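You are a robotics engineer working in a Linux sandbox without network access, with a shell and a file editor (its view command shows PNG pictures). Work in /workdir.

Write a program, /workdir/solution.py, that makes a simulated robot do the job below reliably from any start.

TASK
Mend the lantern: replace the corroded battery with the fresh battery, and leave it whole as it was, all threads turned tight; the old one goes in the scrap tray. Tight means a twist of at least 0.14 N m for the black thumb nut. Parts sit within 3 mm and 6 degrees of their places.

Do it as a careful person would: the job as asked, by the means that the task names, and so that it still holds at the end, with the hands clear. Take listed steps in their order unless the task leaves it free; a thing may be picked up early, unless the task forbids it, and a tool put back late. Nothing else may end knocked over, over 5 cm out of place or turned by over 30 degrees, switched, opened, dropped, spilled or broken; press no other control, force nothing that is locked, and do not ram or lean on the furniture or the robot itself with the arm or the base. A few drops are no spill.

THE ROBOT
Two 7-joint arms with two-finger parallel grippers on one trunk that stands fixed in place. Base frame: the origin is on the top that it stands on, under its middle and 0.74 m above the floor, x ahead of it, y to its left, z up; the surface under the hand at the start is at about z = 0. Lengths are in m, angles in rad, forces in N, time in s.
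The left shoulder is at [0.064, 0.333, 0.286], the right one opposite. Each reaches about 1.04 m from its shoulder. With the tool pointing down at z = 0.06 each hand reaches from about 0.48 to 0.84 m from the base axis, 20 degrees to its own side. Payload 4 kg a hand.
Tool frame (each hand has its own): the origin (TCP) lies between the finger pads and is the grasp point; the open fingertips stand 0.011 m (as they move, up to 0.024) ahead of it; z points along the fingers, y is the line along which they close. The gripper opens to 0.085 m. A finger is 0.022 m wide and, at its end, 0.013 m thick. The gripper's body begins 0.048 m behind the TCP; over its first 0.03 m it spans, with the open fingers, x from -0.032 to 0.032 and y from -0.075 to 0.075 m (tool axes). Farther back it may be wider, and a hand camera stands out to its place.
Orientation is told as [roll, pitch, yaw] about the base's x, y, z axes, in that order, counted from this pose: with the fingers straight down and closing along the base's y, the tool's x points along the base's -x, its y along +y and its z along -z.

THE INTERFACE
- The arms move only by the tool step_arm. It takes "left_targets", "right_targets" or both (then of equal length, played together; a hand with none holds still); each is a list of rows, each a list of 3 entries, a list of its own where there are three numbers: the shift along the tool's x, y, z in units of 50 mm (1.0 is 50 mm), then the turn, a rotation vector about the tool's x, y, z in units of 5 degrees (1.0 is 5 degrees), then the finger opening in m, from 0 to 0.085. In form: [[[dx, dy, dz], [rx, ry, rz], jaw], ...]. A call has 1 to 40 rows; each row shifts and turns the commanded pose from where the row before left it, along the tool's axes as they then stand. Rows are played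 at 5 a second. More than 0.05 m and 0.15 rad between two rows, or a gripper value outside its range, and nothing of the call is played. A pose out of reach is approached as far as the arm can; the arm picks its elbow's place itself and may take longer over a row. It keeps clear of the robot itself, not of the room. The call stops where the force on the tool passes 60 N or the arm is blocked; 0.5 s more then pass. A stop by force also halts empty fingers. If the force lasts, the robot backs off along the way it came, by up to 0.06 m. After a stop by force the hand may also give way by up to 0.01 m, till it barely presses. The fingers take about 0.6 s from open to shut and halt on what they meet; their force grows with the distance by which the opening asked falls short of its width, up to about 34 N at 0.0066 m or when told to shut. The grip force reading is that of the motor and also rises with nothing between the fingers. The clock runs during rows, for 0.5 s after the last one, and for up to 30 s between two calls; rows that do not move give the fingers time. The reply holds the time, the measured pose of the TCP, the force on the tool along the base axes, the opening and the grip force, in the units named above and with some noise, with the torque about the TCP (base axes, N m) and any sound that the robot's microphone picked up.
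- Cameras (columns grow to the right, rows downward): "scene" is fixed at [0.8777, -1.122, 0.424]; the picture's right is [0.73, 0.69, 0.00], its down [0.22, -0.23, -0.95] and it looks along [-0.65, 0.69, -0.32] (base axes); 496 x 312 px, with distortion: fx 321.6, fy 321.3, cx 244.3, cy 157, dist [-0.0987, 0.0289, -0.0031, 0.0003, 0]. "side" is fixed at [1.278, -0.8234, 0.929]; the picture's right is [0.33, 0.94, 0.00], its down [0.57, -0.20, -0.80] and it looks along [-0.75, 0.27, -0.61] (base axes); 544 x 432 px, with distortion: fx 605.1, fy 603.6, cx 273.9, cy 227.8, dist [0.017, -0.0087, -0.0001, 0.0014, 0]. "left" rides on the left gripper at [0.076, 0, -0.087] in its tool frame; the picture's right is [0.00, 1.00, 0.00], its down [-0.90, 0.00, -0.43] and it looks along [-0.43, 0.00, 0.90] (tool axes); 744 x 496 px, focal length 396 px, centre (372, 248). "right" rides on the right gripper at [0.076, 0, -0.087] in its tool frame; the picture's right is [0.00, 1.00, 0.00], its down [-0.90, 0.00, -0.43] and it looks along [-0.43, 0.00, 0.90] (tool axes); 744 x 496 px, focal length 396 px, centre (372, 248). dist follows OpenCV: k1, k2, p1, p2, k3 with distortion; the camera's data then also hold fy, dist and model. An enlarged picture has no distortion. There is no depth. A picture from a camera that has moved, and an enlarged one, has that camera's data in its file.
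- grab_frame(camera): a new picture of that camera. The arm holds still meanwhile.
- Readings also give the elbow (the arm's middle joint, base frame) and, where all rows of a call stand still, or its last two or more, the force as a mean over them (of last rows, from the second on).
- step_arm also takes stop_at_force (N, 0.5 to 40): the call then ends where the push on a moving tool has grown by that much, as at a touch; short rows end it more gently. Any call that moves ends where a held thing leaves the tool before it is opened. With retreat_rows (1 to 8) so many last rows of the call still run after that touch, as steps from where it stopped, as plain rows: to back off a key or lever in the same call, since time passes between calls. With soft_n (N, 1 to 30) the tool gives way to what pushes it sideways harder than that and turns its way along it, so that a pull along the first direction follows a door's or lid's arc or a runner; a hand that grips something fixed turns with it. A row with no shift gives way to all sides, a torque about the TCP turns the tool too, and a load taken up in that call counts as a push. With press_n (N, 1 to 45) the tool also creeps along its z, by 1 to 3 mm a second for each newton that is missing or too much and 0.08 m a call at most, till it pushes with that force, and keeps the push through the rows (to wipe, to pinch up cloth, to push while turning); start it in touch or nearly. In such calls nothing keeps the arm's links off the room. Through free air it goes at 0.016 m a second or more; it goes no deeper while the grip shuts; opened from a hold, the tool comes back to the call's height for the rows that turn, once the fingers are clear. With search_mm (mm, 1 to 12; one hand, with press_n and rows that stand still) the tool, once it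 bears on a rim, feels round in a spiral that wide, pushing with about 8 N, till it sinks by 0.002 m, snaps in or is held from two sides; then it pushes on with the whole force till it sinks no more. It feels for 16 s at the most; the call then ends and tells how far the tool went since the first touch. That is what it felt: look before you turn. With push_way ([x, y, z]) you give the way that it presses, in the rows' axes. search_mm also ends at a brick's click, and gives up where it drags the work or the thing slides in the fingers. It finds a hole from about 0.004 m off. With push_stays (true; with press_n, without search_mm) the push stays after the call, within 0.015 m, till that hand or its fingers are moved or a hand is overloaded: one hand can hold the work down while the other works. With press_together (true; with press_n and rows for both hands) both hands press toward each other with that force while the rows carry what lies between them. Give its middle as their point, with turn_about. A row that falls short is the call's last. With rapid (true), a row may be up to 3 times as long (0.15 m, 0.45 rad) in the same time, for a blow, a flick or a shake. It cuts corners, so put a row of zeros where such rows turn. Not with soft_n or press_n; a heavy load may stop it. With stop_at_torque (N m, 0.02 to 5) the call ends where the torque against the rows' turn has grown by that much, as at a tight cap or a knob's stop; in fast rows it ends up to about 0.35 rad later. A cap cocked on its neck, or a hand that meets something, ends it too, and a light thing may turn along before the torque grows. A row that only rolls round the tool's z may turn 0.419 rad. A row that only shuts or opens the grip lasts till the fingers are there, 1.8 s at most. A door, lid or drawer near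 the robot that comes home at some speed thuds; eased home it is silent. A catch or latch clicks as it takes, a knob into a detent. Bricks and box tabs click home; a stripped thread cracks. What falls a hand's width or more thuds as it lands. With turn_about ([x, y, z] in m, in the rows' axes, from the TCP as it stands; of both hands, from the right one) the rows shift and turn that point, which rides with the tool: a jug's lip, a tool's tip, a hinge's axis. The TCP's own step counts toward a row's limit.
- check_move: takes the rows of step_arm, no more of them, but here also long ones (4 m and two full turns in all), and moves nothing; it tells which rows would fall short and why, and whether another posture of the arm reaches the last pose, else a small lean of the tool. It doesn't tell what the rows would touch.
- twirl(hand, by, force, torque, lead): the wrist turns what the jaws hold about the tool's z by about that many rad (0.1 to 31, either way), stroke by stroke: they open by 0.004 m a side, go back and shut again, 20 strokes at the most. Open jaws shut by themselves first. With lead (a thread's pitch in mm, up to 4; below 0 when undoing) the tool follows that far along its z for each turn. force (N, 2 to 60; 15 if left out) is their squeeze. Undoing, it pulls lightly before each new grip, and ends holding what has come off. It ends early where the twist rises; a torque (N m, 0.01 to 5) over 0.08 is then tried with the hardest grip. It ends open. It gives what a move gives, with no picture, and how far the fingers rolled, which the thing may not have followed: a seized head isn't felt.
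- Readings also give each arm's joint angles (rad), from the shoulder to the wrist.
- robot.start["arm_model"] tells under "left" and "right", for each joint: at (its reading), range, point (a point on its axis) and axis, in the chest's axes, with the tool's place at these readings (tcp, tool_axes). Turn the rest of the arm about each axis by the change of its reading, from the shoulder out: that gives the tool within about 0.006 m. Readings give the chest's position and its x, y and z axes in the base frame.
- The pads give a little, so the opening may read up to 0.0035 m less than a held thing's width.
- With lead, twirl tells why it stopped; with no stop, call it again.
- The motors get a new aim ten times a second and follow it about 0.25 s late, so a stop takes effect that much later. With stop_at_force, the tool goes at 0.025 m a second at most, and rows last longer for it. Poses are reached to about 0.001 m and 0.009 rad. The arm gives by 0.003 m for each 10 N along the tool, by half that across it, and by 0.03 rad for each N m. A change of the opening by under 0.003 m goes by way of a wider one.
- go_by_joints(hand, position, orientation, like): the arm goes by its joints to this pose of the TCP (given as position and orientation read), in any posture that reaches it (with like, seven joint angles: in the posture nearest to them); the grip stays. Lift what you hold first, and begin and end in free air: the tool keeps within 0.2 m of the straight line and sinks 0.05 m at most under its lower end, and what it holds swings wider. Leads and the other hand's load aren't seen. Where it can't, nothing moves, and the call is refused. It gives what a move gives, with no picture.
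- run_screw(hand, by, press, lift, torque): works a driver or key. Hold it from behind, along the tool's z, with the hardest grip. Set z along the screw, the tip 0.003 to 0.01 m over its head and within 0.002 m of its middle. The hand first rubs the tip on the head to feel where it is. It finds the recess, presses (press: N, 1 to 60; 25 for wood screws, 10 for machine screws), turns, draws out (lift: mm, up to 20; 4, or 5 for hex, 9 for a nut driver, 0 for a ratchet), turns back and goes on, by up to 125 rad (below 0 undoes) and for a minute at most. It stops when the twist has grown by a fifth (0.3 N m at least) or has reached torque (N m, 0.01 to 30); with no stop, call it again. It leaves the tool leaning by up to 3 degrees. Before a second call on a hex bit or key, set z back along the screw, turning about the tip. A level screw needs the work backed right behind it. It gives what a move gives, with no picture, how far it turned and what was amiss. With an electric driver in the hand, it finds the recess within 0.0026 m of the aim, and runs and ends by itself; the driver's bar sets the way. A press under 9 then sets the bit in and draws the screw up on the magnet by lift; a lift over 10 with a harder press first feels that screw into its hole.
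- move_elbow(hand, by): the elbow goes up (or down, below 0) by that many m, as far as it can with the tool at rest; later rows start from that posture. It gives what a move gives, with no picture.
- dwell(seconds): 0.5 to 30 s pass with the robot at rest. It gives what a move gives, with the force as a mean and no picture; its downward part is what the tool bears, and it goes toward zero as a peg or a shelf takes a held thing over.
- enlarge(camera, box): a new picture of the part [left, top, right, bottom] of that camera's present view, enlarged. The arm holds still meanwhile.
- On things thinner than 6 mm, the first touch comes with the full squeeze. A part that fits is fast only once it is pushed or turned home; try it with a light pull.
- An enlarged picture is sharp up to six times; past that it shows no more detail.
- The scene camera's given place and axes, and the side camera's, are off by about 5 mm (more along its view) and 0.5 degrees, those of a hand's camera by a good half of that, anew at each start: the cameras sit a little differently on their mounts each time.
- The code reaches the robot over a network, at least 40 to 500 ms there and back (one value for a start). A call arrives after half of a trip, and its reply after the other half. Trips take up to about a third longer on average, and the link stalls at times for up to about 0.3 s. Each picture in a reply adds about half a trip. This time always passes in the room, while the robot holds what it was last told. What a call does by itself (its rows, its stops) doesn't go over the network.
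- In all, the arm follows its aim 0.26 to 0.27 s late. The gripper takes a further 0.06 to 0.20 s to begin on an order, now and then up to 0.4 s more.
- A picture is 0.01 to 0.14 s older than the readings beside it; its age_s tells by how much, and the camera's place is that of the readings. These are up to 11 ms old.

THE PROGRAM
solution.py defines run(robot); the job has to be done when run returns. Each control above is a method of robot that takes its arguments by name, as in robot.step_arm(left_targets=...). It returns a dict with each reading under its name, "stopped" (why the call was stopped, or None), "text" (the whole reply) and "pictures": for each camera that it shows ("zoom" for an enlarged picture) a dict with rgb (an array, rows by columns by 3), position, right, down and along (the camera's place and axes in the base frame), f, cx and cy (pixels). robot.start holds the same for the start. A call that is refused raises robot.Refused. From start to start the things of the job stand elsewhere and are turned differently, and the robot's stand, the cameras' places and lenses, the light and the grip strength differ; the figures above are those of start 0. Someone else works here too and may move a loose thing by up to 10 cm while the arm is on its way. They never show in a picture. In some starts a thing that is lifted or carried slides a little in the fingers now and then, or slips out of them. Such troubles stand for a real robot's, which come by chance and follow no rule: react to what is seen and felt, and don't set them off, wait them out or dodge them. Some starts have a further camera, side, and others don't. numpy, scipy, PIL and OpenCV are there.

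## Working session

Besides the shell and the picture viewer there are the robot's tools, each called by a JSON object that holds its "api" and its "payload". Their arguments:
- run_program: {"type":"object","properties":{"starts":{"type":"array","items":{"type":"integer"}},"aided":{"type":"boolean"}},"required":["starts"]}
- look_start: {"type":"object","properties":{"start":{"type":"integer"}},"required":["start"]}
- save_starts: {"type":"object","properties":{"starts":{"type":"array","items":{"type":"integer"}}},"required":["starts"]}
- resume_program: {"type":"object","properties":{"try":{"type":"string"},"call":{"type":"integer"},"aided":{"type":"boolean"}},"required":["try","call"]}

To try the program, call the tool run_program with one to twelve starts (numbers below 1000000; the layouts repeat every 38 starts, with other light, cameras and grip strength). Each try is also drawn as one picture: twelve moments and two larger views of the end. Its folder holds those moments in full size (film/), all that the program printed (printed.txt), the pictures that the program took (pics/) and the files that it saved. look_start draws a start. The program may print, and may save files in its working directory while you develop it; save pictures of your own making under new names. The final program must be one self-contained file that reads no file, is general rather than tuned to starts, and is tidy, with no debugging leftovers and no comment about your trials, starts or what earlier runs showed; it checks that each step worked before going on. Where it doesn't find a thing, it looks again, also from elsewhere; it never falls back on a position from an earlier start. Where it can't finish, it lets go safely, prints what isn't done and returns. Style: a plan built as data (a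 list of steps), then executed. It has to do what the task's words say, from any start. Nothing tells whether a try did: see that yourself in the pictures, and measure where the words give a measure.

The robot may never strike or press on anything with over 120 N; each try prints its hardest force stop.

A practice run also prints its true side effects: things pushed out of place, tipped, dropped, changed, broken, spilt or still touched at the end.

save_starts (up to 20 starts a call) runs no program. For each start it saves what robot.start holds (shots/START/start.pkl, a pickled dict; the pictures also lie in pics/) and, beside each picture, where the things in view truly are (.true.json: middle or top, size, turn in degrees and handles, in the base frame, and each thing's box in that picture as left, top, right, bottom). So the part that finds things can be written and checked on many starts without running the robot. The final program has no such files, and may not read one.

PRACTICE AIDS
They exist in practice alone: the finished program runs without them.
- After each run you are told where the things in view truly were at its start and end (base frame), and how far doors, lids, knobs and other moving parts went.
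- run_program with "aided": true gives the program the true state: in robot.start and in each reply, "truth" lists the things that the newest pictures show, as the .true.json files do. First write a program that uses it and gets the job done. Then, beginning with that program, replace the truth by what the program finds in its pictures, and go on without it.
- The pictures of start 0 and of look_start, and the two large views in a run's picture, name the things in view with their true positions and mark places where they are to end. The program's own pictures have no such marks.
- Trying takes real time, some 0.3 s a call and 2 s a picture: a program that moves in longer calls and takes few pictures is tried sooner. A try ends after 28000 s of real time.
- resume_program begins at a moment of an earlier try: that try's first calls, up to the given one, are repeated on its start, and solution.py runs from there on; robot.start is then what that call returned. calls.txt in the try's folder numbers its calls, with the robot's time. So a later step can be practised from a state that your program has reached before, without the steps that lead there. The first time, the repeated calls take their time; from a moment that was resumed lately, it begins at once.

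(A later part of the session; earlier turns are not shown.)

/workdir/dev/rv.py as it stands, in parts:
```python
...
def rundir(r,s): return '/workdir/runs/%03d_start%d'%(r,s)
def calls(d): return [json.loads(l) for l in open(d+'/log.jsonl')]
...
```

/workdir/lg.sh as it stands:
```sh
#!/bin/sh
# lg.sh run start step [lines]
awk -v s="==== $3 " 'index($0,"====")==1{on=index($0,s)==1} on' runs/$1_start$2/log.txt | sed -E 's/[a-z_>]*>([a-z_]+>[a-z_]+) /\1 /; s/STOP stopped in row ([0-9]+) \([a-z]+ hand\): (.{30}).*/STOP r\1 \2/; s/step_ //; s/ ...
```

```bash
cd /workdir; ./lg.sh 026 13 18 60; ./lg.sh 026 13 19 60; cd dev; python - <<'E'
from rv import *
C=calls(rundir(26,13))
for c in C:
    if c['n'] in (531,532): print(c['args']); print(c['reply']['text'][:1500])
E
```

```text
==== 18 screw on the first nut (call 492)
 493 t1414 J r move>swing (0.2208 -0.3832 0.3025) y-2.19 w0.0334 F(-0.5 0.5 -1.1) cpu1.3
 494 t1417 J r move>swing (0.2262 -0.3696 0.2718) y-2.68 w0.0334 F(-0.4 -0.7 0.5)
       search lantern good 112/165 doubt 0.1 ERR(0.2 0.3 -0.0) -0.1F tilt 0/0.0
       sight lantern good 131/172 doubt 0.2 ERR(-0.4 0.1 0.0) -0.1 tilt 0/0.0
 496 t1423 J r move>swing (0.4348 -0.4299 0.1495) y2.89 w0.0334 F(0.3 0.3 -0.7) cpu2.5
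 497 t1425 r reach_for>grip (0.4349 -0.4299 0.1503) y2.89 w0.0334 F(-0.1 -0.1 -0.1)
       sight first nut good 28/29 doubt 0.2 ERR(-1.1 0.1 -0.0) 0.0F tilt 0/0.0
 499 t1430 r take>reach_for (0.4347 -0.4302 0.0563) y2.87 w0.0334 F(-0.6 -0.6 -0.1)
       sight first nut good 39/39 doubt 0.1 ERR(-1.3 0.1 -0.0) 0.0F tilt 0/0.0
 501 t1432 r reach_for>settle (0.4347 -0.4300 0.0585) y2.96 w0.0334 F(-0.1 -0.4 -0.5)
 502 t1435 r take>reach_for (0.4350 -0.4303 0.0266) y2.97 w0.0334 F(-0.3 0.4 -0.1)
       sight first nut good 40/45 doubt 0.2 ERR(-1.5 0.0 -0.0) 0.0F tilt 0/0.0
 504 t1437 r reach_for>settle (0.4353 -0.4301 0.0269) y-3.14 w0.0334 F(-0.3 0.6 0.1)
 505 t1439 r reach_for>settle (0.4341 -0.4296 0.0269) y-3.14 w0.0334 F(-1.1 0.3 -0.1)
 506 t1441 r take>grip (0.4342 -0.4296 0.0267) y-3.14 w0.0212 F(0.0 0.2 -0.1)
 507 t1444 r take>go (0.4326 -0.4288 0.1510) y-3.14 w0.0212 F(-0.5 -0.1 0.3)
       held first nut True good 27/29 doubt 0.4 ERR(-1.2 0.4 -0.6) 0.0F tilt 1/0.0 in hand [ 0.2 -0.3 26.6]
 509 t1452 J r move>swing (0.3354 -0.4934 0.2786) y-1.58 w0.0212 F(-0.5 0.8 0.2)
       held first nut True good 26/29 doubt 0.4 ERR(-0.1 -1.3 -1.8) 0.0F tilt 0/0.2 in hand [ 0.2 -0.6 28.4]
       confirm good 89/95 doubt 0.1 [ 0.4  0.2 -0.  -0.   0.  -0.2]
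 511 t1458 r screw_on>go (0.3354 -0.4929 0.1975) y-1.58 w0.0212 F(0.1 0.6 0.1)
       held first nut True good 25/29 doubt 0.4 ERR(-0.1 -1.6 -1.5) 0.0F tilt 0/0.2 in hand [ 0.4 -0.5 28. ]
       sight lantern good 80/91 doubt 0.1 ERR(0.1 -0.1 0.0) -0.2 tilt 0/0.0
 513 t1460 r screw_on>settle (0.3359 -0.4933 0.1920) y-1.58 w0.0212 F(0.4 -0.2 -0.3)
 514 t1463 r screw_on>press (0.3356 -0.4934 0.1831) y-1.58 w0.0212 F(-0.3 -0.0 1.7)
 515 t1466 r screw_on>press (0.3356 -0.4934 0.1831) y-1.58 w0.0212 F(-0.6 0.4 4.0)
 516 t1473 r put>screw_on (0.3369 -0.4945 0.1825) y0.51 w0.0212 F(1.9 -2.1 2.9)
 517 t1475 r screw_on>on_thread (0.3362 -0.4931 0.1825) y0.51 w0.0212 F(0.2 -1.3 -2.2)
 518 t1477 r screw_on>on_thread (0.3361 -0.4929 0.1826) y0.51 w0.0212 F(-0.1 -0.1 -5.5)
 519 t1482 r run_down>regrip (0.3358 -0.4935 0.1837) y-1.80 w0.0325 F(0.7 -0.2 -0.8)
 520 t1486 r screw_on>run_down (0.3357 -0.4923 0.1830) y0.28 w0.0221 F(-0.5 1.5 -0.8)
 521 t1491 r run_down>regrip (0.3360 -0.4951 0.1833) y-2.20 w0.0322 F(0.2 -0.7 1.0)
 522 t1496 r screw_on>run_down (0.3368 -0.4934 0.1824) y-0.11 w0.0214 F(-0.3 1.5 -0.7)
 523 t1500 r run_down>regrip (0.3357 -0.4944 0.1837) y-2.46 w0.0322 F(0.0 0.5 0.4)
 524 t1506 r screw_on>run_down (0.3351 -0.4931 0.1834) y-0.38 w0.0220 F(1.4 -0.2 0.0)
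 525 t1511 r run_down>regrip (0.3372 -0.4929 0.1817) y-2.46 w0.0318 F(-0.1 0.0 -0.4)
 526 t1516 r screw_on>run_down (0.3368 -0.4916 0.1810) y-0.38 w0.0216 F(0.8 2.0 -0.5)
 527 t1521 r run_down>regrip (0.3364 -0.4954 0.1834) y-2.46 w0.0322 F(-0.3 0.0 0.3)
 528 t1525 r screw_on>run_down (0.3364 -0.4922 0.1820) y-0.39 w0.0221 F(-0.4 2.9 -0.2)
 529 t1530 r run_down>regrip (0.3356 -0.4948 0.1806) y-2.47 w0.0326 F(0.4 -0.4 0.9)
 530 t1536 r screw_on>run_down (0.3345 -0.4961 0.1806) y-0.38 w0.0217 F(-1.2 -0.7 -0.1)
 531 t1540 r run_down>regrip (0.3366 -0.4927 0.1834) y-2.47 w0.0317 F(-2.7 1.7 1.1)
 532 t1546 r screw_on>run_down (0.3370 -0.4920 0.1804) y-0.39 w0.0180 F(0.1 -0.9 -0.2)
!!!! TROUBLE the first nut is not between the fingers [('put_in', 1512), ('bring', 1380), ('put', 1349), ('screw_on', 1447), ('run_down', 1456), ('che
 533 t1550 r recover (0.3367 -0.4931 0.2504) y-0.39 w0.0180 F(0.3 -1.0 0.7)
==== 18 screw on the first nut (call 533)
       search lantern good 104/119 doubt 0.1 ERR(-0.0 -0.8 0.0) 0.3 tilt 0/0.0
       sight lantern good 104/119 doubt 0.1 ERR(-0.0 -0.8 0.0) 0.3 tilt 0/0.0
       sight first nut good 22/33 doubt 0.2 ERR(-0.4 -0.6 -1.0) 0.0 tilt 0/0.0
==== 19 tighten the first nut (call 534)
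 535 t1561 J r move>swing (0.3140 -0.5001 0.2350) y1.53 w0.0180 F(0.4 -1.6 0.8) cpu4.1
 536 t1566 J r move>swing (0.3241 -0.5250 0.3201) y-2.77 w0.0180 F(-0.5 1.1 -0.1)
 537 t1568 J r move>swing (0.3247 -0.5252 0.2813) y-2.77 w0.0180 F(0.0 0.2 -0.1)
 538 t1570 r reach_for>grip (0.3246 -0.5251 0.2815) y-2.77 w0.0336 F(0.1 0.3 -0.2)
       sight lantern good 162/179 doubt 0.2 ERR(-0.6 -0.0 0.0) 0.4 tilt 0/0.0
       sight first nut good 27/31 doubt 0.2 ERR(-1.8 0.3 -1.0) 0.0 tilt 0/0.0
 540 t1575 r tighten>reach_for (0.3225 -0.5237 0.2097) y-2.72 w0.0336 F(-0.1 -0.1 0.0)
       sight lantern good 139/180 doubt 0.1 ERR(-0.9 -0.0 0.0) 0.2 tilt 0/0.0
       sight first nut good 36/39 doubt 0.1 ERR(-2.3 0.1 -1.0) 0.0 tilt 0/0.0
 542 t1577 r reach_for>settle (0.3219 -0.5247 0.2098) y-2.71 w0.0336 F(-0.5 0.6 -0.6)
 543 t1579 r reach_for>settle (0.3235 -0.5234 0.2100) y-2.71 w0.0336 F(-0.6 0.3 0.0)
 544 t1581 r tighten>reach_for (0.3217 -0.5235 0.1815) y-2.71 w0.0336 F(-0.3 0.3 0.9)
       sight lantern good 121/167 doubt 0.1 ERR(-0.7 -0.1 0.0) 0.0 tilt 0/0.0
       sight first nut good 42/44 doubt 0.1 ERR(-2.3 -0.0 -1.0) 0.0 tilt 0/0.0
 546 t1584 r reach_for>settle (0.3229 -0.5241 0.1826) y-2.81 w0.0336 F(-0.5 -0.3 -0.3)
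 547 t1585 r tighten>grip (0.3231 -0.5241 0.1826) y-2.81 w0.0217 F(0.1 -0.5 0.4)
 548 t1587 r tighten (0.3232 -0.5242 0.1826) y-2.81 w0.0217 F(-1.5 0.8 9.4)
 549 t1594 r tighten (0.3236 -0.5231 0.1823) y2.58 w0.0217 F(-1.0 2.9 10.1)
 550 t1596 r tighten>grip (0.3236 -0.5231 0.1823) y2.58 w0.0347 F(0.1 -0.1 -0.2)
 551 t1599 r run_down>regrip (0.3230 -0.5241 0.1760) y-1.74 w0.0326 F(-0.1 -0.8 -0.2)
 552 t1605 r tighten>run_down (0.3231 -0.5233 0.1766) y0.35 w0.0217 F(-0.9 0.8 -0.1)
 553 t1609 r run_down>regrip (0.3235 -0.5243 0.1806) y-2.56 w0.0322 F(0.8 -1.0 -0.7)
 554 t1613 r tighten>run_down (0.3240 -0.5238 0.1801) y0.47 w0.0214 F(-0.8 -1.3 -0.1) STOP r11 the torque grew by the amount 
 555 t1617 r tighten>regrip (0.3237 -0.5236 0.1816) y2.90 w0.0316 F(0.6 0.2 0.7)
 556 t1618 r tighten>grip (0.3237 -0.5237 0.1816) y2.90 w0.0219 F(0.1 0.0 0.0)
 557 t1620 r tighten (0.3237 -0.5238 0.1816) y2.90 w0.0219 F(-2.3 1.4 10.9)
 558 t1624 r tighten (0.3240 -0.5236 0.1816) y2.70 w0.0219 F(0.2 -0.1 0.4) STOP r9 the torque grew by the amount 
 559 t1626 r tighten>grip (0.3240 -0.5236 0.1816) y2.70 w0.0335 F(0.2 -0.0 -0.2)
 560 t1628 r tighten>grip (0.3240 -0.5236 0.1816) y2.70 w0.0222 F(0.1 -0.2 0.1)
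 561 t1629 r tighten (0.3241 -0.5237 0.1816) y2.70 w0.0222 F(-1.8 1.4 9.9)
 562 t1630 r tighten (0.3240 -0.5236 0.1816) y2.68 w0.0218 F(-0.4 0.8 0.6) STOP r3 the torque grew by the amount 
 563 t1632 r tighten>grip (0.3240 -0.5236 0.1816) y2.69 w0.0348 F(0.1 0.1 -0.0)
 564 t1635 r tighten>go (0.3241 -0.5241 0.2813) y2.69 w0.0348 F(0.1 -0.4 -0.2)
{'right_targets': [[[0.0, 0.0, 0.0], [0.0, 0.0, 0.0], 0.032], [[1.799997300001215e-06, -0.0, 0.000599997300002025], [0.0, 0.0, 0.0], 0.032], [[-0.005817485982289039, 0.07131580579879615, 0.006092891592316962], [0.0, 0.0, 0.0], 0.032], [[0.0, 0.0, 0.0], [0.0, 0.0, -4.368021881788257], 0.032], [[0.0, 0.0, 0.0], [0.0, 0.0, -4.368021881788257], 0.032], [[0.0, 0.0, 0.0], [0.0, 0.0, -4.368021881788257], 0.032], [[0.0, 0.0, 0.0], [0.0, 0.0, -4.368021881788257], 0.032], [[0.0, 0.0, 0.0], [0.0, 0.0, -4.368021881788257], 0.032], [[0.0, 0.0, 0.0], [0.0, 0.0, -4.368021881788257], 0.032], [[0.0, 0.0, 0.0], [0.0, 0.0, -4.368021881788257], 0.032], [[0.0, 0.0, 0.0], [0.0, 0.0, -4.368021881788257], 0.032], [[0.0, 0.0, 0.0], [0.0, 0.0, -4.368021881788257], 0.032], [[0.0, 0.0, 0.0], [0.0, 0.0, -4.368021881788257], 0.032], [[0.0, 0.0, 0.0], [0.0, 0.0, -4.368021881788257], 0.032]]}
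time: 1540.4
left_position: [0.2439, 0.2294, 0.3998]
left_orientation: [0.002, 0.002, 2.642]
left_contact_force: [-0.5, -1.0, 0.5]
left_wrist_torque: [0.03, 0.02, -0.02]
left_grip_width: 0.0853
left_finger_force: 0.0
left_joint angles: [0.487, -0.251, -0.003, 1.772, -0.003, 1.62, 0.009]
left_elbow: [-0.0306, 0.3847, 0.6936]
right_position: [0.3366, -0.4927, 0.1834]
right_orientation: [-0.001, 0.009, -2.468]
right_contact_force: [-2.7, 1.7, 1.1]
right_wrist_torque: [0.03, 0.07, -0.01]
right_grip_width: 0.0317
right_finger_force: 0.0
right_joint angles: [-1.522, 0.696, -1.511, 2.058, 0.766, 1.159, 0.339]
right_elbow: [0.0606, -0.5968, 0.6099]
right joints allow a turn about the tool's z of: [4.189, -3.316]
chest position: [-0.0, 0.0001, 0.2857]
chest axes: [[1.0, -0.0001, 0.0], [0.0001, 1.0, 0.0], [0.0, 0.0, 1.0]]
{'right_targets': [[[0.0, 0.0, 0.0], [0.0, 0.0, 0.0], 0.018], [[0.0, 0.0, 0.0], [0.0, 0.0, 4.375314071908105], 0.018], [[0.0, 0.0, 0.0], [0.0, 0.0, 4.375314071908105], 0.018], [[0.0, 0.0, 0.0], [0.0, 0.0, 4.375314071908105], 0.018], [[0.0, 0.0, 0.0], [0.0, 0.0, 4.375314071908105], 0.018], [[0.0, 0.0, 0.0], [0.0, 0.0, 4.375314071908105], 0.018], [[0.0, 0.0, 0.0], [0.0, 0.0, 4.375314071908105], 0.018], [[0.0, 0.0, 0.0], [0.0, 0.0, 4.375314071908105], 0.018], [[0.0, 0.0, 0.0], [0.0, 0.0, 4.375314071908105], 0.018], [[0.0, 0.0, 0.0], [0.0, 0.0, 4.375314071908105], 0.018], [[0.0, 0.0, 0.0], [0.0, 0.0, 4.375314071908105], 0.018], [[0.0, 0.0, 0.0], [0.0, 0.0, 4.375314071908105], 0.018]], 'stop_at_torque': 0.12}
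time: 1546.2
left_position: [0.2438, 0.2294, 0.3999]
left_orientation: [0.002, 0.004, 2.642]
left_contact_force: [-0.3, 0.2, 0.0]
left_wrist_torque: [-0.02, -0.04, -0.03]
left_grip_width: 0.0853
left_finger_force: 0.0
left_joint angles: [0.487, -0.253, -0.003, 1.772, -0.002, 1.62, 0.009]
left_elbow: [-0.0312, 0.3815, 0.6934]
right_position: [0.337, -0.492, 0.1804]
right_orientation: [0.0, -0.002, -0.391]
right_contact_force: [0.1, -0.9, -0.2]
right_wrist_torque: [-0.01, 0.0, 0.01]
right_grip_width: 0.018
right_finger_force: 0.1
right_joint angles: [0.536, 0.646, 1.616, 2.121, -0.716, 1.164, -2.11]
right_elbow: [0.2879, -0.2113, 0.6189]
right joints allow a turn about the tool's z of: [1.571, -5.934]
chest position: [-0.0, 0.0001, 0.2857]
chest axes: [[1.0, 0.0, 0.0], [0.0, 1.0, 0.0], [0.0, 0.0, 1.0]]
```

```bash
cd /workdir/dev; cat > tr.py <<'E'
from rv import *
import sys
def track(run,s,names=('lantern body','tray','fresh','hood','deck','globe','bar','corroded','leaflet'),thr=0.004):
    C=calls(rundir(run,s)); last={}
    for c in C:
        for t in c['reply'].get('truth',[]) if c['call']=='grab_frame' else []:
            for n in names:
                if n in t['name'] and 'foot_top_z' in t:
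                    cur=np.r_[t['centre'],t['yaw'],t['tilt']]
                    if n in last and (np.abs(cur-last[n][1])[:3].max()>thr or abs((cur[3]-last[n][1][3]+180)%360-180)>2.5):
                        print(last[n][0],'->',c['n'],n,last[n][1],'->',cur,c['where'][-50:])
                    last[n]=(c['n'],cur)
if __name__=='__main__':
    np.set_printoptions(suppress=True,linewidth=200)
    track(int(sys.argv[1]),int(sys.argv[2]),*([sys.argv[3].split(',')] if len(sys.argv)>3 else []))
E
for s in 13 35 25 22; do echo == $s; python tr.py 26 $s "lantern body,tray"; done; cd ..; ./lg.sh 026 35 18 60 | tail -22
```

```text
== 13
40 -> 43 lantern body [  0.242  -0.381   0.08  -78.      0.   ] -> [  0.241  -0.38    0.093 -78.      0.   ] make_room>haul>take>sight_held>view
43 -> 51 lantern body [  0.241  -0.38    0.093 -78.      0.   ] -> [  0.301  -0.443   0.08  -55.      0.   ] true_up>calibrate>view
125 -> 165 lantern body [  0.3    -0.443   0.08  -54.      0.   ] -> [  0.301  -0.44    0.08  -51.      0.   ] take_off>take>sight_held>view
512 -> 534 lantern body [  0.298  -0.441   0.08  -54.      0.   ] -> [  0.281  -0.477   0.08  -47.      0.   ] put_in>view
512 -> 534 tray [  0.395  -0.618   0.016 -54.      0.   ] -> [  0.403  -0.625   0.016 -53.      0.   ] put_in>view
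592 -> 596 lantern body [  0.28   -0.476   0.08  -47.      0.   ] -> [  0.28   -0.477   0.091 -47.      0.   ] return_lantern>haul>take>sight_held>view
== 35
50 -> 53 lantern body [  0.224  -0.252   0.08  -71.      0.   ] -> [  0.224  -0.252   0.092 -71.      0.   ] make_room>haul>take>sight_held>view
53 -> 61 lantern body [  0.224  -0.252   0.092 -71.      0.   ] -> [  0.305  -0.21    0.08  -71.      0.   ] true_up>calibrate>view
426 -> 429 lantern body [  0.305  -0.207   0.08  -69.      0.   ] -> [  0.311  -0.208   0.08  -71.      0.   ] put_in>bring>put>insert>sight_held>view
479 -> 509 lantern body [  0.311  -0.208   0.08  -70.      0.   ] -> [  0.309  -0.21    0.08  -73.      0.   ] put_in>view
529 -> 552 lantern body [  0.309  -0.21    0.08  -73.      0.   ] -> [  0.324  -0.23    0.08  -96.      0.   ] put_in>view
611 -> 614 lantern body [  0.325  -0.231   0.08  -96.      0.   ] -> [  0.326  -0.231   0.092 -95.      0.   ] return_lantern>haul>take>sight_held>view
== 25
47 -> 51 lantern body [  0.132  -0.184   0.08  -67.      0.   ] -> [  0.134  -0.183   0.091 -67.      0.   ] make_room>haul>take>sight_held>view
51 -> 60 lantern body [  0.134  -0.183   0.091 -67.      0.   ] -> [  0.129  -0.183   0.08  -21.      0.   ] true_up>calibrate>view
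1059 -> 1065 lantern body [  0.132  -0.184   0.08  -21.      0.   ] -> [  0.138  -0.165   0.08  -32.      0.   ] put_in>bring>take>sight_held>view
1100 -> 1104 lantern body [  0.138  -0.165   0.08  -32.      0.   ] -> [  0.142  -0.158   0.08  -36.      0.   ] put_in>bring>take>reach_for>view
== 22
59 -> 63 lantern body [  0.206  -0.235   0.08  -13.      0.   ] -> [  0.206  -0.236   0.091 -13.      0.   ] make_room>haul>take>sight_held>view
63 -> 71 lantern body [  0.206  -0.236   0.091 -13.      0.   ] -> [  0.304  -0.214   0.08  -59.      0.   ] true_up>calibrate>view
127 -> 138 lantern body [  0.301  -0.215   0.08  -59.      0.   ] -> [  0.297  -0.208   0.08  -59.      0.   ] take_off>take>sight_held>view
155 -> 196 lantern body [  0.297  -0.208   0.08  -59.      0.   ] -> [  0.3    -0.205   0.08  -55.      0.   ] take_off>take>sight_held>view
463 -> 469 lantern body [  0.299  -0.206   0.08  -54.      0.   ] -> [  0.304  -0.203   0.08  -57.      0.   ] put_in>view
526 -> 564 lantern body [  0.303  -0.203   0.08  -56.      0.   ] -> [  0.299  -0.204   0.08  -59.      0.   ] put_in>view
583 -> 611 lantern body [  0.299  -0.204   0.08  -59.      0.   ] -> [  0.298  -0.209   0.08  -62.      0.   ] put_in>view
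670 -> 673 lantern body [  0.298  -0.209   0.08  -62.      0.   ] -> [  0.298  -0.209   0.091 -63.      0.   ] return_lantern>haul>take>sight_held>view
 535 t1490 r screw_on>on_thread (0.3247 -0.2767 0.1820) y1.27 w0.0213 F(0.9 -0.1 -2.3)
 536 t1492 r screw_on>on_thread (0.3245 -0.2770 0.1825) y1.27 w0.0213 F(0.0 0.2 -6.5)
 537 t1498 r run_down>regrip (0.3247 -0.2773 0.1838) y-0.89 w0.0323 F(-0.2 0.4 -0.3)
 538 t1502 r screw_on>run_down (0.3244 -0.2766 0.1833) y1.18 w0.0217 F(-0.8 -2.1 -0.3)
 539 t1507 r run_down>regrip (0.3240 -0.2768 0.1833) y-0.88 w0.0321 F(-1.1 -0.2 0.2)
 540 t1512 r screw_on>run_down (0.3244 -0.2766 0.1833) y1.20 w0.0215 F(-0.4 -1.2 -0.8)
 541 t1518 r run_down>regrip (0.3253 -0.2771 0.1834) y-0.86 w0.0319 F(0.1 0.1 0.2)
 542 t1523 r screw_on>run_down (0.3249 -0.2770 0.1827) y1.22 w0.0210 F(-0.5 -0.2 -0.4)
 543 t1528 r run_down>regrip (0.3252 -0.2776 0.1811) y-0.89 w0.0319 F(-0.5 -1.2 1.0)
 544 t1533 r screw_on>run_down (0.3245 -0.2773 0.1806) y1.20 w0.0213 F(-0.5 0.3 -3.5)
 545 t1539 r run_down>regrip (0.3252 -0.2773 0.1811) y-0.88 w0.0316 F(0.1 0.2 0.5)
 546 t1545 r screw_on>run_down (0.3238 -0.2772 0.1802) y1.21 w0.0216 F(-0.8 1.0 -0.9)
 547 t1550 r run_down>regrip (0.3249 -0.2767 0.1814) y-0.90 w0.0314 F(0.8 0.0 -0.3)
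 548 t1555 r screw_on>run_down (0.3252 -0.2778 0.1808) y1.19 w0.0216 F(-0.4 -2.0 -1.0)
 549 t1560 r run_down>regrip (0.3248 -0.2760 0.1809) y-0.88 w0.0319 F(-1.5 1.3 -0.8)
 550 t1562 r screw_on>run_down (0.3246 -0.2759 0.1802) y-1.86 w0.0180 F(0.0 0.7 0.5) STOP r5 the torque grew by the amount 
!!!! TROUBLE the first nut is not between the fingers [('put_in', 1512), ('bring', 1380), ('put', 1349), ('screw_on', 1447), ('run_down', 1456), ('che
 551 t1566 r recover (0.3242 -0.2764 0.2500) y-1.86 w0.0180 F(0.1 1.7 0.7)
==== 18 screw on the first nut (call 551)
       search lantern good 93/116 doubt 0.2 ERR(-0.4 -1.3 0.0) 2.1F tilt 0/0.0
       sight lantern good 93/116 doubt 0.2 ERR(-0.4 -1.3 0.0) 2.1F tilt 0/0.0
       sight first nut BAD 2/3 doubt 1.9 ERR(-3.0 -1.4 0.0) 0.0 tilt 0/0.0
```

```bash
cd /workdir; grep -l twirl runs/*/calls.txt | head -20; for f in $(grep -l twirl runs/*/log.jsonl | head -3); do echo $f; python - "$f" <<'E'
import json,sys
for l in open(sys.argv[1]):
    c=json.loads(l)
    if c['call']=='twirl':
        r=c['reply']; s=c['args']['hand']
        print(c['n'],c['args'],'real %.0f'%c['real'],r['time'],r[s+'_position'],r[s+'_joint angles'],r[s+'_grip_width'],r['stopped'])
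        print('   ',[l for l in r['text'].splitlines() if not l.startswith(('left','right','time','chest','truth'))])
E
done
```

```text
runs/006_start0/calls.txt
runs/017_start0/calls.txt
runs/018_start0/calls.txt
runs/019_start0/calls.txt
runs/020_start0/calls.txt
runs/017_start0/log.jsonl
runs/018_start0/log.jsonl
runs/020_start0/log.jsonlTraceback (most recent call last):
  File "<stdin>", line 6, in <module>
KeyError: 'n'
Traceback (most recent call last):
  File "<stdin>", line 6, in <module>
KeyError: 'n'
Traceback (most recent call last):
  File "<stdin>", line 6, in <module>
KeyError: 'n'
```

```bash
cd /workdir; for f in $(grep -l twirl runs/*/log.jsonl | head -3); do echo $f; python - "$f" <<'E'
import json,sys
prev=None
for l in open(sys.argv[1]):
    c=json.loads(l)
    if c.get('call')=='twirl':
        r=c['reply']; s=c['args']['hand']
        print(c['args'],'real %.0f'%c.get('real',0),prev['time'],r['time'],prev[s+'_position'],r[s+'_position'],prev[s+'_joint angles'],r[s+'_joint angles'],r[s+'_grip_width'],r['stopped'])
        print('   ',[l for l in r['text'].splitlines() if not l.startswith(('left','right','time','chest','truth'))])
    if 'time' in c['reply'] and 'right_position' in c['reply']: prev=c['reply']
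E
done; grep -c twirl runs/*/calls.txt | grep -v ":0"
```

```text
runs/017_start0/log.jsonl
{'hand': 'right', 'by': 6, 'force': 15, 'torque': 0.22, 'lead': 0.8} real 21 286.9 310.1 [0.3057, -0.3553, 0.1854] [0.3056, -0.3547, 0.1832] [-0.283, 0.042, -0.183, 2.267, 0.012, 0.836, 1.489] [-0.195, 0.044, -0.099, 2.274, 0.01, 0.826, 0.436] 0.0 the grip shut on nothing
    ['fingers rolled: 4.189', 'strokes: 2', 'stopped: the grip shut on nothing']
{'hand': 'right', 'by': 18, 'force': 15, 'torque': 0.22, 'lead': 0.8} real 3 310.1 312.7 [0.3056, -0.3547, 0.1832] [0.3056, -0.3547, 0.1832] [-0.195, 0.044, -0.099, 2.274, 0.01, 0.826, 0.436] [-0.195, 0.044, -0.099, 2.274, 0.012, 0.826, 0.436] 0.0 the jaws are shut, and hold nothing
    ['fingers rolled: 0.0', 'strokes: 0', 'stopped: the jaws are shut, and hold nothing']
{'hand': 'right', 'by': 31, 'force': 15, 'torque': 0.22, 'lead': 0.8} real 3 312.7 315.2 [0.3056, -0.3547, 0.1832] [0.3056, -0.3547, 0.1832] [-0.195, 0.044, -0.099, 2.274, 0.012, 0.826, 0.436] [-0.195, 0.044, -0.099, 2.274, 0.01, 0.826, 0.436] 0.0 the jaws are shut, and hold nothing
    ['fingers rolled: 0.0', 'strokes: 0', 'stopped: the jaws are shut, and hold nothing']
runs/018_start0/log.jsonl
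{'hand': 'right', 'by': 18, 'force': 15, 'torque': 0.22, 'lead': 0.8} real 71 305.6 365.5 [0.3071, -0.3574, 0.181] [0.307, -0.3587, 0.1806] [0.007, 0.044, 0.129, 2.283, -0.009, 0.813, -1.487] [0.033, 0.045, 0.148, 2.283, 0.003, 0.815, -2.716] 0.0323 None
    ['fingers rolled: 13.788', 'strokes: 5']
{'hand': 'right', 'by': 31, 'force': 15, 'torque': 0.22, 'lead': 0.8} real 97 365.5 437.7 [0.307, -0.3587, 0.1806] [0.3074, -0.3597, 0.1782] [0.033, 0.045, 0.148, 2.283, 0.003, 0.815, -2.716] [0.061, 0.049, 0.18, 2.29, 0.003, 0.801, -2.716] 0.032 None
    ['fingers rolled: 15.708', 'strokes: 6']
runs/020_start0/log.jsonl
{'hand': 'right', 'by': 6, 'force': 15, 'torque': 0.22, 'lead': 0.8} real 32 586.7 602.9 [0.2503, -0.4724, 0.1807] [0.2476, -0.4741, 0.1807] [-1.827, 0.695, -1.773, 2.281, 0.752, 1.148, 0.494] [-1.88, 0.188, -1.335, 2.279, 0.241, 0.836, -0.122] 0.0326 the twist at the wrist rose to the torque asked for
    ['fingers rolled: 2.164', 'strokes: 3', 'stopped: the twist at the wrist rose to the torque asked for']
runs/006_start0/calls.txt:3
runs/017_start0/calls.txt:3
runs/018_start0/calls.txt:2
runs/019_start0/calls.txt:2
runs/020_start0/calls.txt:3
```

```bash
cd /workdir/dev; cat > sw.py <<'E'
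from rv import *
import sys
np.set_printoptions(suppress=True,linewidth=200,precision=2)
for s in eval(sys.argv[2]):
    prev=None;k=0
    for c in calls(rundir(int(sys.argv[1]),s)):
        if c['call']=='grab_frame': continue
        r=c['reply']
        if c['call']=='step_arm':
            side='left' if 'left_targets' in c['args'] else 'right'; rows=c['args'][side+'_targets']
            rolls=[np.radians(5*x[1][2]) for x in rows if abs(x[1][2])>0.1]
            if len(rolls)>5 and abs(sum(rolls))>0.5 and any(w in c['where'] for w in ('unscrew','screw_on','tighten')):
                k+=1
                if k in range(int(sys.argv[3]),int(sys.argv[4])):
                    print(s,c['n'],c['where'][-18:],'step %.2f tot %.1f t %.1f'%(rolls[0],sum(rolls),r['time']-prev['time']),'press' if 'press_n' in c['args'] else '',np.array(prev[side+'_joint angles']),'->',np.array(r[side+'_joint angles']))
        prev=r
E
python sw.py 26 "[13]" 1 9;python sw.py 26 "[13]" 40 48; python sw.py 26 "[13]" 58 66;  python sw.py 26 "[18]" 1 6; python sw.py 26 "[18]" 40 46
```

```text
13 69 e_off>take>unscrew step -0.10 tot -0.8 t 2.5 press [-0.54  0.21 -0.01  2.09  0.01  0.84 -1.86] -> [-0.64  0.21 -0.12  2.09  0.04  0.84 -1.09]
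13 70 e_off>take>unscrew step -0.38 tot -3.4 t 4.3  [-0.64  0.21 -0.12  2.09  0.04  0.84 -1.09] -> [-1.5   0.77 -1.56  2.06  0.84  1.22  1.4 ]
13 72 ake>unscrew>regrip step 0.39 tot 3.5 t 4.3  [-1.51  0.77 -1.56  2.06  0.84  1.22  1.4 ] -> [ 0.26  0.28  0.99  2.12 -0.31  0.89 -0.77]
13 73 e_off>take>unscrew step -0.38 tot -4.2 t 5.1  [ 0.26  0.28  0.99  2.12 -0.31  0.89 -0.77] -> [-1.5   0.84 -1.63  2.06  0.89  1.29  2.03]
13 75 ake>unscrew>regrip step 0.38 tot 4.1 t 5.1  [-1.5   0.84 -1.63  2.06  0.89  1.29  2.03] -> [ 0.25  0.28  0.97  2.11 -0.3   0.89 -0.72]
13 76 e_off>take>unscrew step -0.38 tot -4.2 t 5.1  [ 0.25  0.28  0.97  2.11 -0.3   0.89 -0.72] -> [-1.49  0.91 -1.69  2.06  0.93  1.36  2.05]
13 78 ake>unscrew>regrip step 0.38 tot 4.1 t 5.0  [-1.48  0.91 -1.69  2.06  0.93  1.36  2.04] -> [ 0.24  0.27  0.96  2.11 -0.29  0.89 -0.67]
13 79 e_off>take>unscrew step -0.38 tot -4.2 t 4.9  [ 0.24  0.27  0.96  2.11 -0.29  0.89 -0.67] -> [-1.49  0.91 -1.7   2.06  0.93  1.37  2.1 ]
13 158 e_off>take>unscrew step -0.38 tot -4.2 t 5.0  [ 0.08 -0.06  0.35  2.37  0.03  0.83 -0.77] -> [ 1.72 -0.98  1.03  2.38  0.8   1.45  2.09]
13 468 bring>put>screw_on step 0.20 tot 4.2 t 7.3 press [-0.26 -0.05  0.04  2.36 -0.    0.84  2.11] -> [-0.41 -0.05 -0.1   2.36 -0.01  0.83 -2.07]
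13 471 on>run_down>regrip step -0.38 tot -4.2 t 5.5  [-0.41 -0.05 -0.1   2.36 -0.01  0.83 -2.07] -> [ 1.54 -0.74  1.16  2.39  0.71  1.2   0.99]
13 472 >screw_on>run_down step 0.38 tot 4.2 t 5.0  [ 1.54 -0.74  1.16  2.39  0.71  1.2   0.99] -> [-0.38 -0.04 -0.06  2.36 -0.01  0.83 -2.1 ]
13 473 on>run_down>regrip step -0.38 tot -4.2 t 5.0  [-0.38 -0.04 -0.06  2.36 -0.01  0.83 -2.1 ] -> [ 1.56 -0.76  1.14  2.39  0.72  1.23  0.95]
13 474 >screw_on>run_down step 0.38 tot 4.2 t 4.6  [ 1.56 -0.76  1.14  2.39  0.72  1.23  0.95] -> [-0.16 -0.06  0.13  2.37  0.01  0.83 -2.14]
13 475 on>run_down>regrip step -0.39 tot -4.2 t 4.9  [-0.16 -0.06  0.13  2.37  0.01  0.83 -2.14] -> [ 1.64 -0.86  1.11  2.39  0.77  1.32  0.87]
13 476 >screw_on>run_down step 0.38 tot 4.2 t 5.5  [ 1.64 -0.86  1.11  2.39  0.77  1.32  0.87] -> [-0.1  -0.05  0.2   2.37  0.01  0.82 -2.09]
13 487 on>run_down>regrip step -0.38 tot -4.2 t 5.1  [-0.06 -0.05  0.23  2.38  0.01  0.81 -2.08] -> [ 1.63 -0.85  1.12  2.4   0.77  1.31  0.88]
13 488 >screw_on>run_down step 0.38 tot 4.2 t 1.9  [ 1.63 -0.85  1.12  2.4   0.77  1.31  0.88] -> [ 1.54 -0.72  1.18  2.4   0.72  1.18  0.63]
13 516 bring>put>screw_on step 0.20 tot 4.2 t 7.2 press [-0.54  0.2   0.01  2.09 -0.01  0.85  2.12] -> [ 0.05  0.23  0.7   2.1  -0.19  0.87 -1.87]
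13 519 on>run_down>regrip step -0.40 tot -4.0 t 5.2  [ 0.05  0.22  0.7   2.11 -0.19  0.87 -1.87] -> [-1.51  0.85 -1.66  2.06  0.88  1.31  0.86]
13 520 >screw_on>run_down step 0.38 tot 4.2 t 4.4  [-1.51  0.85 -1.66  2.06  0.88  1.31  0.86] -> [ 0.48  0.42  1.36  2.12 -0.5   0.99 -1.71]
13 521 on>run_down>regrip step -0.38 tot -3.8 t 4.9  [ 0.48  0.42  1.36  2.12 -0.5   0.99 -1.71] -> [-1.53  0.69 -1.51  2.06  0.77  1.15  0.62]
13 522 >screw_on>run_down step 0.38 tot 4.2 t 4.5  [-1.53  0.69 -1.51  2.06  0.77  1.15  0.62] -> [ 0.53  0.64  1.61  2.11 -0.71  1.17 -1.83]
13 523 on>run_down>regrip step -0.39 tot -3.9 t 4.7  [ 0.53  0.64  1.61  2.11 -0.71  1.17 -1.83] -> [-1.48  0.5  -1.28  2.06  0.57  1.    0.58]
18 66 e_off>take>unscrew step -0.10 tot -0.8 t 2.3 press [ 0.24  0.24 -0.1   2.05  0.04  0.85 -1.48] -> [ 0.12  0.25 -0.24  2.05  0.08  0.85 -0.73]
18 67 e_off>take>unscrew step -0.38 tot -3.4 t 4.1  [ 0.12  0.25 -0.24  2.05  0.08  0.85 -0.73] -> [-0.62  0.84 -1.59  2.02  0.89  1.29  1.77]
18 70 ake>unscrew>regrip step 0.39 tot 3.9 t 4.8  [-0.62  0.84 -1.59  2.02  0.89  1.29  1.77] -> [ 1.13  0.33  1.03  2.08 -0.36  0.91 -0.68]
18 71 e_off>take>unscrew step -0.38 tot -4.2 t 4.8  [ 1.13  0.33  1.03  2.08 -0.36  0.91 -0.68] -> [-0.61  0.92 -1.66  2.03  0.94  1.36  2.04]
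18 73 ake>unscrew>regrip step 0.38 tot 4.1 t 4.8  [-0.61  0.92 -1.66  2.02  0.94  1.36  2.04] -> [ 1.16  0.34  1.07  2.08 -0.38  0.93 -0.61]
18 152 e_off>take>unscrew step -0.38 tot -4.2 t 4.6  [ 0.95 -0.07  0.75  2.37  0.07  0.83 -0.69] -> [ 2.25 -1.06  0.99  2.38  0.82  1.55  2.13]
18 460 bring>put>screw_on step 0.20 tot 4.2 t 7.0 press [ 0.21 -0.04  0.02  2.35  0.01  0.83  2.07] -> [ 0.07 -0.03 -0.11  2.35  0.    0.83 -2.11]
18 462 on>run_down>regrip step -0.38 tot -4.2 t 5.4  [ 0.07 -0.03 -0.11  2.35  0.    0.83 -2.11] -> [ 1.82 -0.43  1.28  2.38  0.52  0.96  1.39]
18 463 >screw_on>run_down step 0.38 tot 4.2 t 5.6  [ 1.82 -0.43  1.28  2.38  0.52  0.96  1.39] -> [ 0.04 -0.02 -0.14  2.35  0.    0.82 -2.1 ]
18 464 on>run_down>regrip step -0.38 tot -4.2 t 5.2  [ 0.04 -0.02 -0.14  2.35  0.    0.82 -2.1 ] -> [ 2.   -0.68  1.2   2.38  0.7   1.16  1.05]
18 465 >screw_on>run_down step 0.38 tot 4.2 t 4.9  [ 2.   -0.68  1.2   2.38  0.7   1.16  1.05] -> [ 0.11 -0.04 -0.07  2.35  0.    0.83 -2.12]
```

```bash
cd /workdir; ./lg.sh 026 12 14 22 | tail -14; ./lg.sh 026 12 16 20; ./lg.sh 026 12 6 40 | tail -15;  echo; ./lg.sh 026 9 15 50
```

```text
 376 t1133 r take>reach_for (-0.2151 -0.0309 0.1050) y-0.83 w0.0443 F(0.3 0.0 0.0)
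       sight deck good 56/56 doubt 0.1 ERR(-0.6 -0.7 0.0) 0.5 tilt 0/0.0
 378 t1136 r take>reach_for (-0.2150 -0.0312 0.0633) y-0.83 w0.0443 F(0.0 0.5 0.0)
       sight deck good 44/44 doubt 0.1 ERR(-0.6 -0.8 -0.0) 0.6 tilt 0/0.0
 380 t1139 r reach_for>settle (-0.2160 -0.0307 0.0612) y-0.82 w0.0443 F(-1.1 -0.5 0.0)
 381 t1141 r take>grip (-0.2160 -0.0305 0.0612) y-0.83 w0.0241 F(-0.1 0.1 0.8)
 382 t1144 r take>go (-0.2158 -0.0298 0.1279) y-0.83 w0.0147 F(-0.7 -0.3 1.9) STOP r9 the held thing left the tool; 
!!!! TROUBLE the hand was stopped on its way [('put_in', 1512), ('bring', 1370), ('take', 1294), ('go', 635)]
 383 t1150 r recover (-0.2160 -0.0317 0.2499) y-0.83 w0.0147 F(-0.1 -0.3 0.2)
==== 14 put back the deck (call 383)
 384 t1153 J r move>swing (-0.0826 -0.1761 0.4002) y-0.83 w0.0147 F(-0.8 -0.1 0.0)
 385 t1157 J r move>swing (0.0660 -0.0888 0.3607) y-1.60 w0.0147 F(0.2 -0.6 -1.1)
 386 t1160 J r move>swing (0.2506 -0.1434 0.3202) y-2.37 w0.0147 F(-0.2 0.8 -0.4)
 387 t1162 J r move>swing (0.2509 -0.1434 0.1881) y-2.37 w0.0147 F(-0.3 -0.1 0.5)
==== 16 put back the hood (call 461)
 462 t1333 J r move>swing (0.2504 -0.1435 0.1918) y-2.37 w0.0780 F(-0.5 -0.1 -0.3) cpu1.6
       sight lantern good 229/267 doubt 0.1 ERR(-0.4 0.1 0.0) 0.1 tilt 0/0.0
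 464 t1336 J r move>swing (0.2504 -0.1433 0.2197) y-2.37 w0.0780 F(0.1 0.4 -0.2)
 465 t1340 J r move>swing (0.0605 0.1202 0.1496) y-0.63 w0.0780 F(0.8 -0.1 -0.1)
 466 t1342 r reach_for>grip (0.0608 0.1200 0.1497) y-0.63 w0.0399 F(0.1 0.1 -0.0)
       sight hood good 90/93 doubt 0.1 ERR(-0.7 -0.0 -0.0) 0.2 tilt 0/0.0
 468 t1346 r take>reach_for (0.0605 0.1208 0.0842) y-0.63 w0.0399 F(0.0 -0.6 -0.9)
       search hood good 66/76 doubt 0.1 ERR(-0.4 -0.5 0.0) 0.2 tilt 0/0.0
       sight hood good 66/76 doubt 0.1 ERR(-0.4 -0.5 0.0) 0.2 tilt 0/0.0
 470 t1354 r reach_for>settle (0.0338 0.2095 0.0832) y-0.62 w0.0399 F(0.3 0.8 0.2) cpu1.1
 471 t1355 r reach_for>settle (0.0338 0.2117 0.0843) y-0.63 w0.0399 F(1.1 0.5 0.1)
!!!! TROUBLE the hood has moved [('put_in', 1512), ('bring', 1370), ('take', 1278), ('reach_for', 1256)]
 472 t1357 r recover (0.0334 0.2113 0.0919) y-0.63 w0.0399 F(0.2 0.7 -0.5)
==== 16 put back the hood (call 472)
 473 t1371 J r move>swing (0.1105 -0.1443 0.1921) y-0.44 w0.0399 F(-0.1 0.9 -0.6) cpu10.5
       search lantern good 60/79 doubt 0.3 ERR(0.2 1.1 0.0) 1.0 tilt 0/0.0
       sight lantern good 59/79 doubt 0.3 ERR(0.2 1.1 0.0) 1.0 tilt 0/0.0
!!!! TROUBLE no hand gets at the hood [('put_in', 1512), ('bring', 1370), ('first_grip', 1020)]
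 475 t1378 r recover (0.1111 -0.1440 0.2503) y-0.44 w0.0399 F(0.1 -0.4 0.6) cpu2.8
 183 t614 r reach_for>settle (0.2514 -0.1437 0.2217) y-1.77 w0.0397 F(0.9 0.1 0.1)
 184 t617 r take>reach_for (0.2512 -0.1441 0.1828) y-1.77 w0.0397 F(0.6 0.4 -0.6)
       sight lantern good 98/105 doubt 0.1 ERR(-1.0 0.9 0.0) 0.5 tilt 0/0.0
       sight hood good 98/105 doubt 0.1 ERR(-1.0 -0.1 0.0) 0.5 tilt 0/0.0
 186 t620 r take>grip (0.2513 -0.1440 0.1831) y-1.77 w0.0135 F(0.2 -0.8 0.5)
 187 t622 r take_off>take (0.2512 -0.1436 0.2000) y-1.77 w0.0135 F(0.7 0.0 -1.4)
 188 t626 r take>go (0.2511 -0.1445 0.2837) y-1.77 w0.0135 F(-0.1 -0.4 -1.3)
       held hood True good 47/56 doubt 0.1 ERR(-0.4 -0.7 -0.1) 0.5 tilt 0/0.3 in hand [-0.3 -0.5 45.8]
 190 t637 J r move>swing (0.0596 0.1195 0.1494) y2.52 w0.0135 F(0.0 -0.4 -1.0)
       held hood True good 47/56 doubt 0.1 ERR(-0.6 -0.2 0.1) 0.2 tilt 0/0.3 in hand [-0.1  0.5 45.3]
 192 t642 r set_down>go (0.0604 0.1204 0.0763) y2.52 w0.0135 F(0.1 -0.8 -1.1)
 193 t646 r set_down>touch (0.0609 0.1204 0.0461) y2.52 w0.0135 F(-0.2 0.0 0.7) STOP r18 the force on the tool changed 
 194 t648 r release>grip (0.0609 0.1204 0.0461) y2.52 w0.0398 F(-0.2 -0.1 -0.1)
 195 t651 r release>go (0.0611 0.1208 0.0849) y2.52 w0.0398 F(-0.7 0.0 -0.2)
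 196 t654 r release>go (0.0610 0.1204 0.1502) y2.52 w0.0398 F(0.6 0.4 -0.3)

==== 15 put back the globe (call 430)
 431 t1120 J r move>swing (0.3377 -0.3384 0.1915) y2.41 w0.0438 F(0.1 -0.1 0.3)
       sight lantern good 66/66 doubt 0.1 ERR(-1.0 0.7 0.0) 0.2F tilt 0/0.0
 433 t1123 J r move>swing (0.5348 -0.5296 0.1625) y2.73 w0.0438 F(0.4 0.5 1.0)
 434 t1125 r reach_for>grip (0.5350 -0.5296 0.1624) y2.74 w0.0789 F(-0.2 0.2 -0.0)
       sight globe good 139/163 doubt 0.1 ERR(-0.7 0.1 -0.0) 0.0F tilt 0/0.0
 436 t1128 r take>reach_for (0.5321 -0.5304 0.1088) y2.74 w0.0789 F(0.4 -0.1 -0.1)
       search globe None 
       sight globe BAD 8/205 doubt 0.3 ERR(-62.7 18.1 -0.0) 0.0F tilt 0/0.0
!!!! TROUBLE the fingers do not get round the globe [('put_in', 1512), ('bring', 1370), ('take', 1278), ('reach_for', 1260)]
 438 t1136 r recover (0.5338 -0.5294 0.2535) y2.74 w0.0789 F(0.2 0.2 -0.2)
==== 15 put back the globe (call 438)
 439 t1139 J r move>swing (0.3378 -0.3382 0.1925) y2.41 w0.0789 F(0.5 -0.6 0.7)
       sight lantern good 70/71 doubt 0.1 ERR(-1.2 0.4 0.0) 0.2F tilt 0/0.0
 441 t1143 J r move>swing (0.5345 -0.5301 0.1626) y2.74 w0.0789 F(0.5 -0.1 0.1)
 442 t1144 r reach_for>grip (0.5344 -0.5299 0.1627) y2.74 w0.0789 F(0.3 0.2 0.1)
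       search globe None 
       sight globe BAD 8/165 doubt 0.7 ERR(-62.7 18.1 -0.0) 0.0F tilt 0/0.0
 444 t1147 J r move>swing (0.4637 -0.5304 0.1906) y2.68 w0.0789 F(-0.5 0.0 -0.7) cpu1.3
       search globe None 
       sight globe BAD 11/149 doubt 0.4 ERR(-62.7 18.1 -0.0) 0.0F tilt 0/0.0
 446 t1152 J r move>swing (0.5340 -0.4598 0.1895) y-2.71 w0.0789 F(0.0 -0.3 0.7) cpu1.2
       search globe None 
       sight globe BAD 4/135 doubt 2.7 ERR(-62.7 18.1 -0.0) 0.0F tilt 0/0.0
 448 t1156 J r move>swing (0.3943 -0.4599 0.1902) y-2.12 w0.0789 F(0.0 -0.2 0.0) cpu1.2
       search globe None 
       sight globe BAD 2/117 doubt 1.7 ERR(-62.7 18.1 -0.0) 0.0F tilt 0/0.0
 450 t1162 J r move>swing (0.2727 -0.6531 0.2894) y2.85 w0.0789 F(0.7 0.5 0.0) cpu2.8
 451 t1165 J r move>swing (0.0492 -0.7100 0.3997) y1.54 w0.0789 F(0.0 -0.2 0.7)
 452 t1172 J l move>swing (0.2347 0.1510 0.4098) y-1.94 w0.0854 F(0.0 -0.3 -0.1)
 454 t1180 J l move>swing (0.2337 0.2114 0.4001) y2.54 w0.0854 F(-0.4 -0.2 -0.3) cpu1.4
 455 t1186 J r move>swing (0.3736 -0.6524 0.4101) y0.34 w0.0789 F(0.6 -0.1 -0.2)
 457 t1191 J r move>swing (0.2900 -0.5664 0.4197) y0.84 w0.0789 F(-0.1 -0.6 1.0) cpu1.5
 458 t1194 J r move>swing (0.3388 -0.2533 0.4170) y2.91 w0.0789 F(0.2 0.2 0.0)
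 459 t1198 J r move>swing (0.1186 -0.0876 0.4106) y-1.31 w0.0789 F(-0.6 0.1 -0.2)
 460 t1202 J r move>swing (-0.0950 -0.1883 0.3997) y0.76 w0.0789 F(0.4 -0.7 -0.6)
 461 t1204 J r move>swing (-0.1247 -0.1610 0.4101) y1.26 w0.0789 F(-0.5 0.6 0.2)
 463 t1208 J r move>swing (-0.0949 -0.1880 0.3995) y0.76 w0.0789 F(0.1 0.9 0.6) cpu1.1
 464 t1211 J r move>swing (0.0540 -0.1200 0.3997) y-0.04 w0.0789 F(0.6 0.5 -0.1)
 465 t1213 J r move>swing (0.0469 0.1199 0.4097) y0.46 w0.0789 F(0.3 -0.2 1.2)
       search globe None 
       search globe None 
       search globe None 
       search globe None 
!!!! TROUBLE the globe is not to be seen [('put_in', 1512), ('bring', 1370), ('take', 1278), ('reach_for', 1250), ('look_at', 1209), ('find', 1189)]
==== 15 put back the globe (call 466)
 467 t1222 J r move>swing (0.0506 -0.0002 0.4200) y-0.04 w0.0789 F(-0.7 0.5 0.8) cpu5.6
 468 t1224 J r move>swing (0.2914 -0.0994 0.2985) y-0.56 w0.0789 F(-0.4 0.7 -0.5)
 469 t1228 J r move>swing (0.3382 -0.3386 0.1919) y-1.07 w0.0789 F(-0.7 0.7 0.1)
       sight lantern good 71/71 doubt 0.1 ERR(-1.2 0.7 0.0) 0.2F tilt 0/0.0
```

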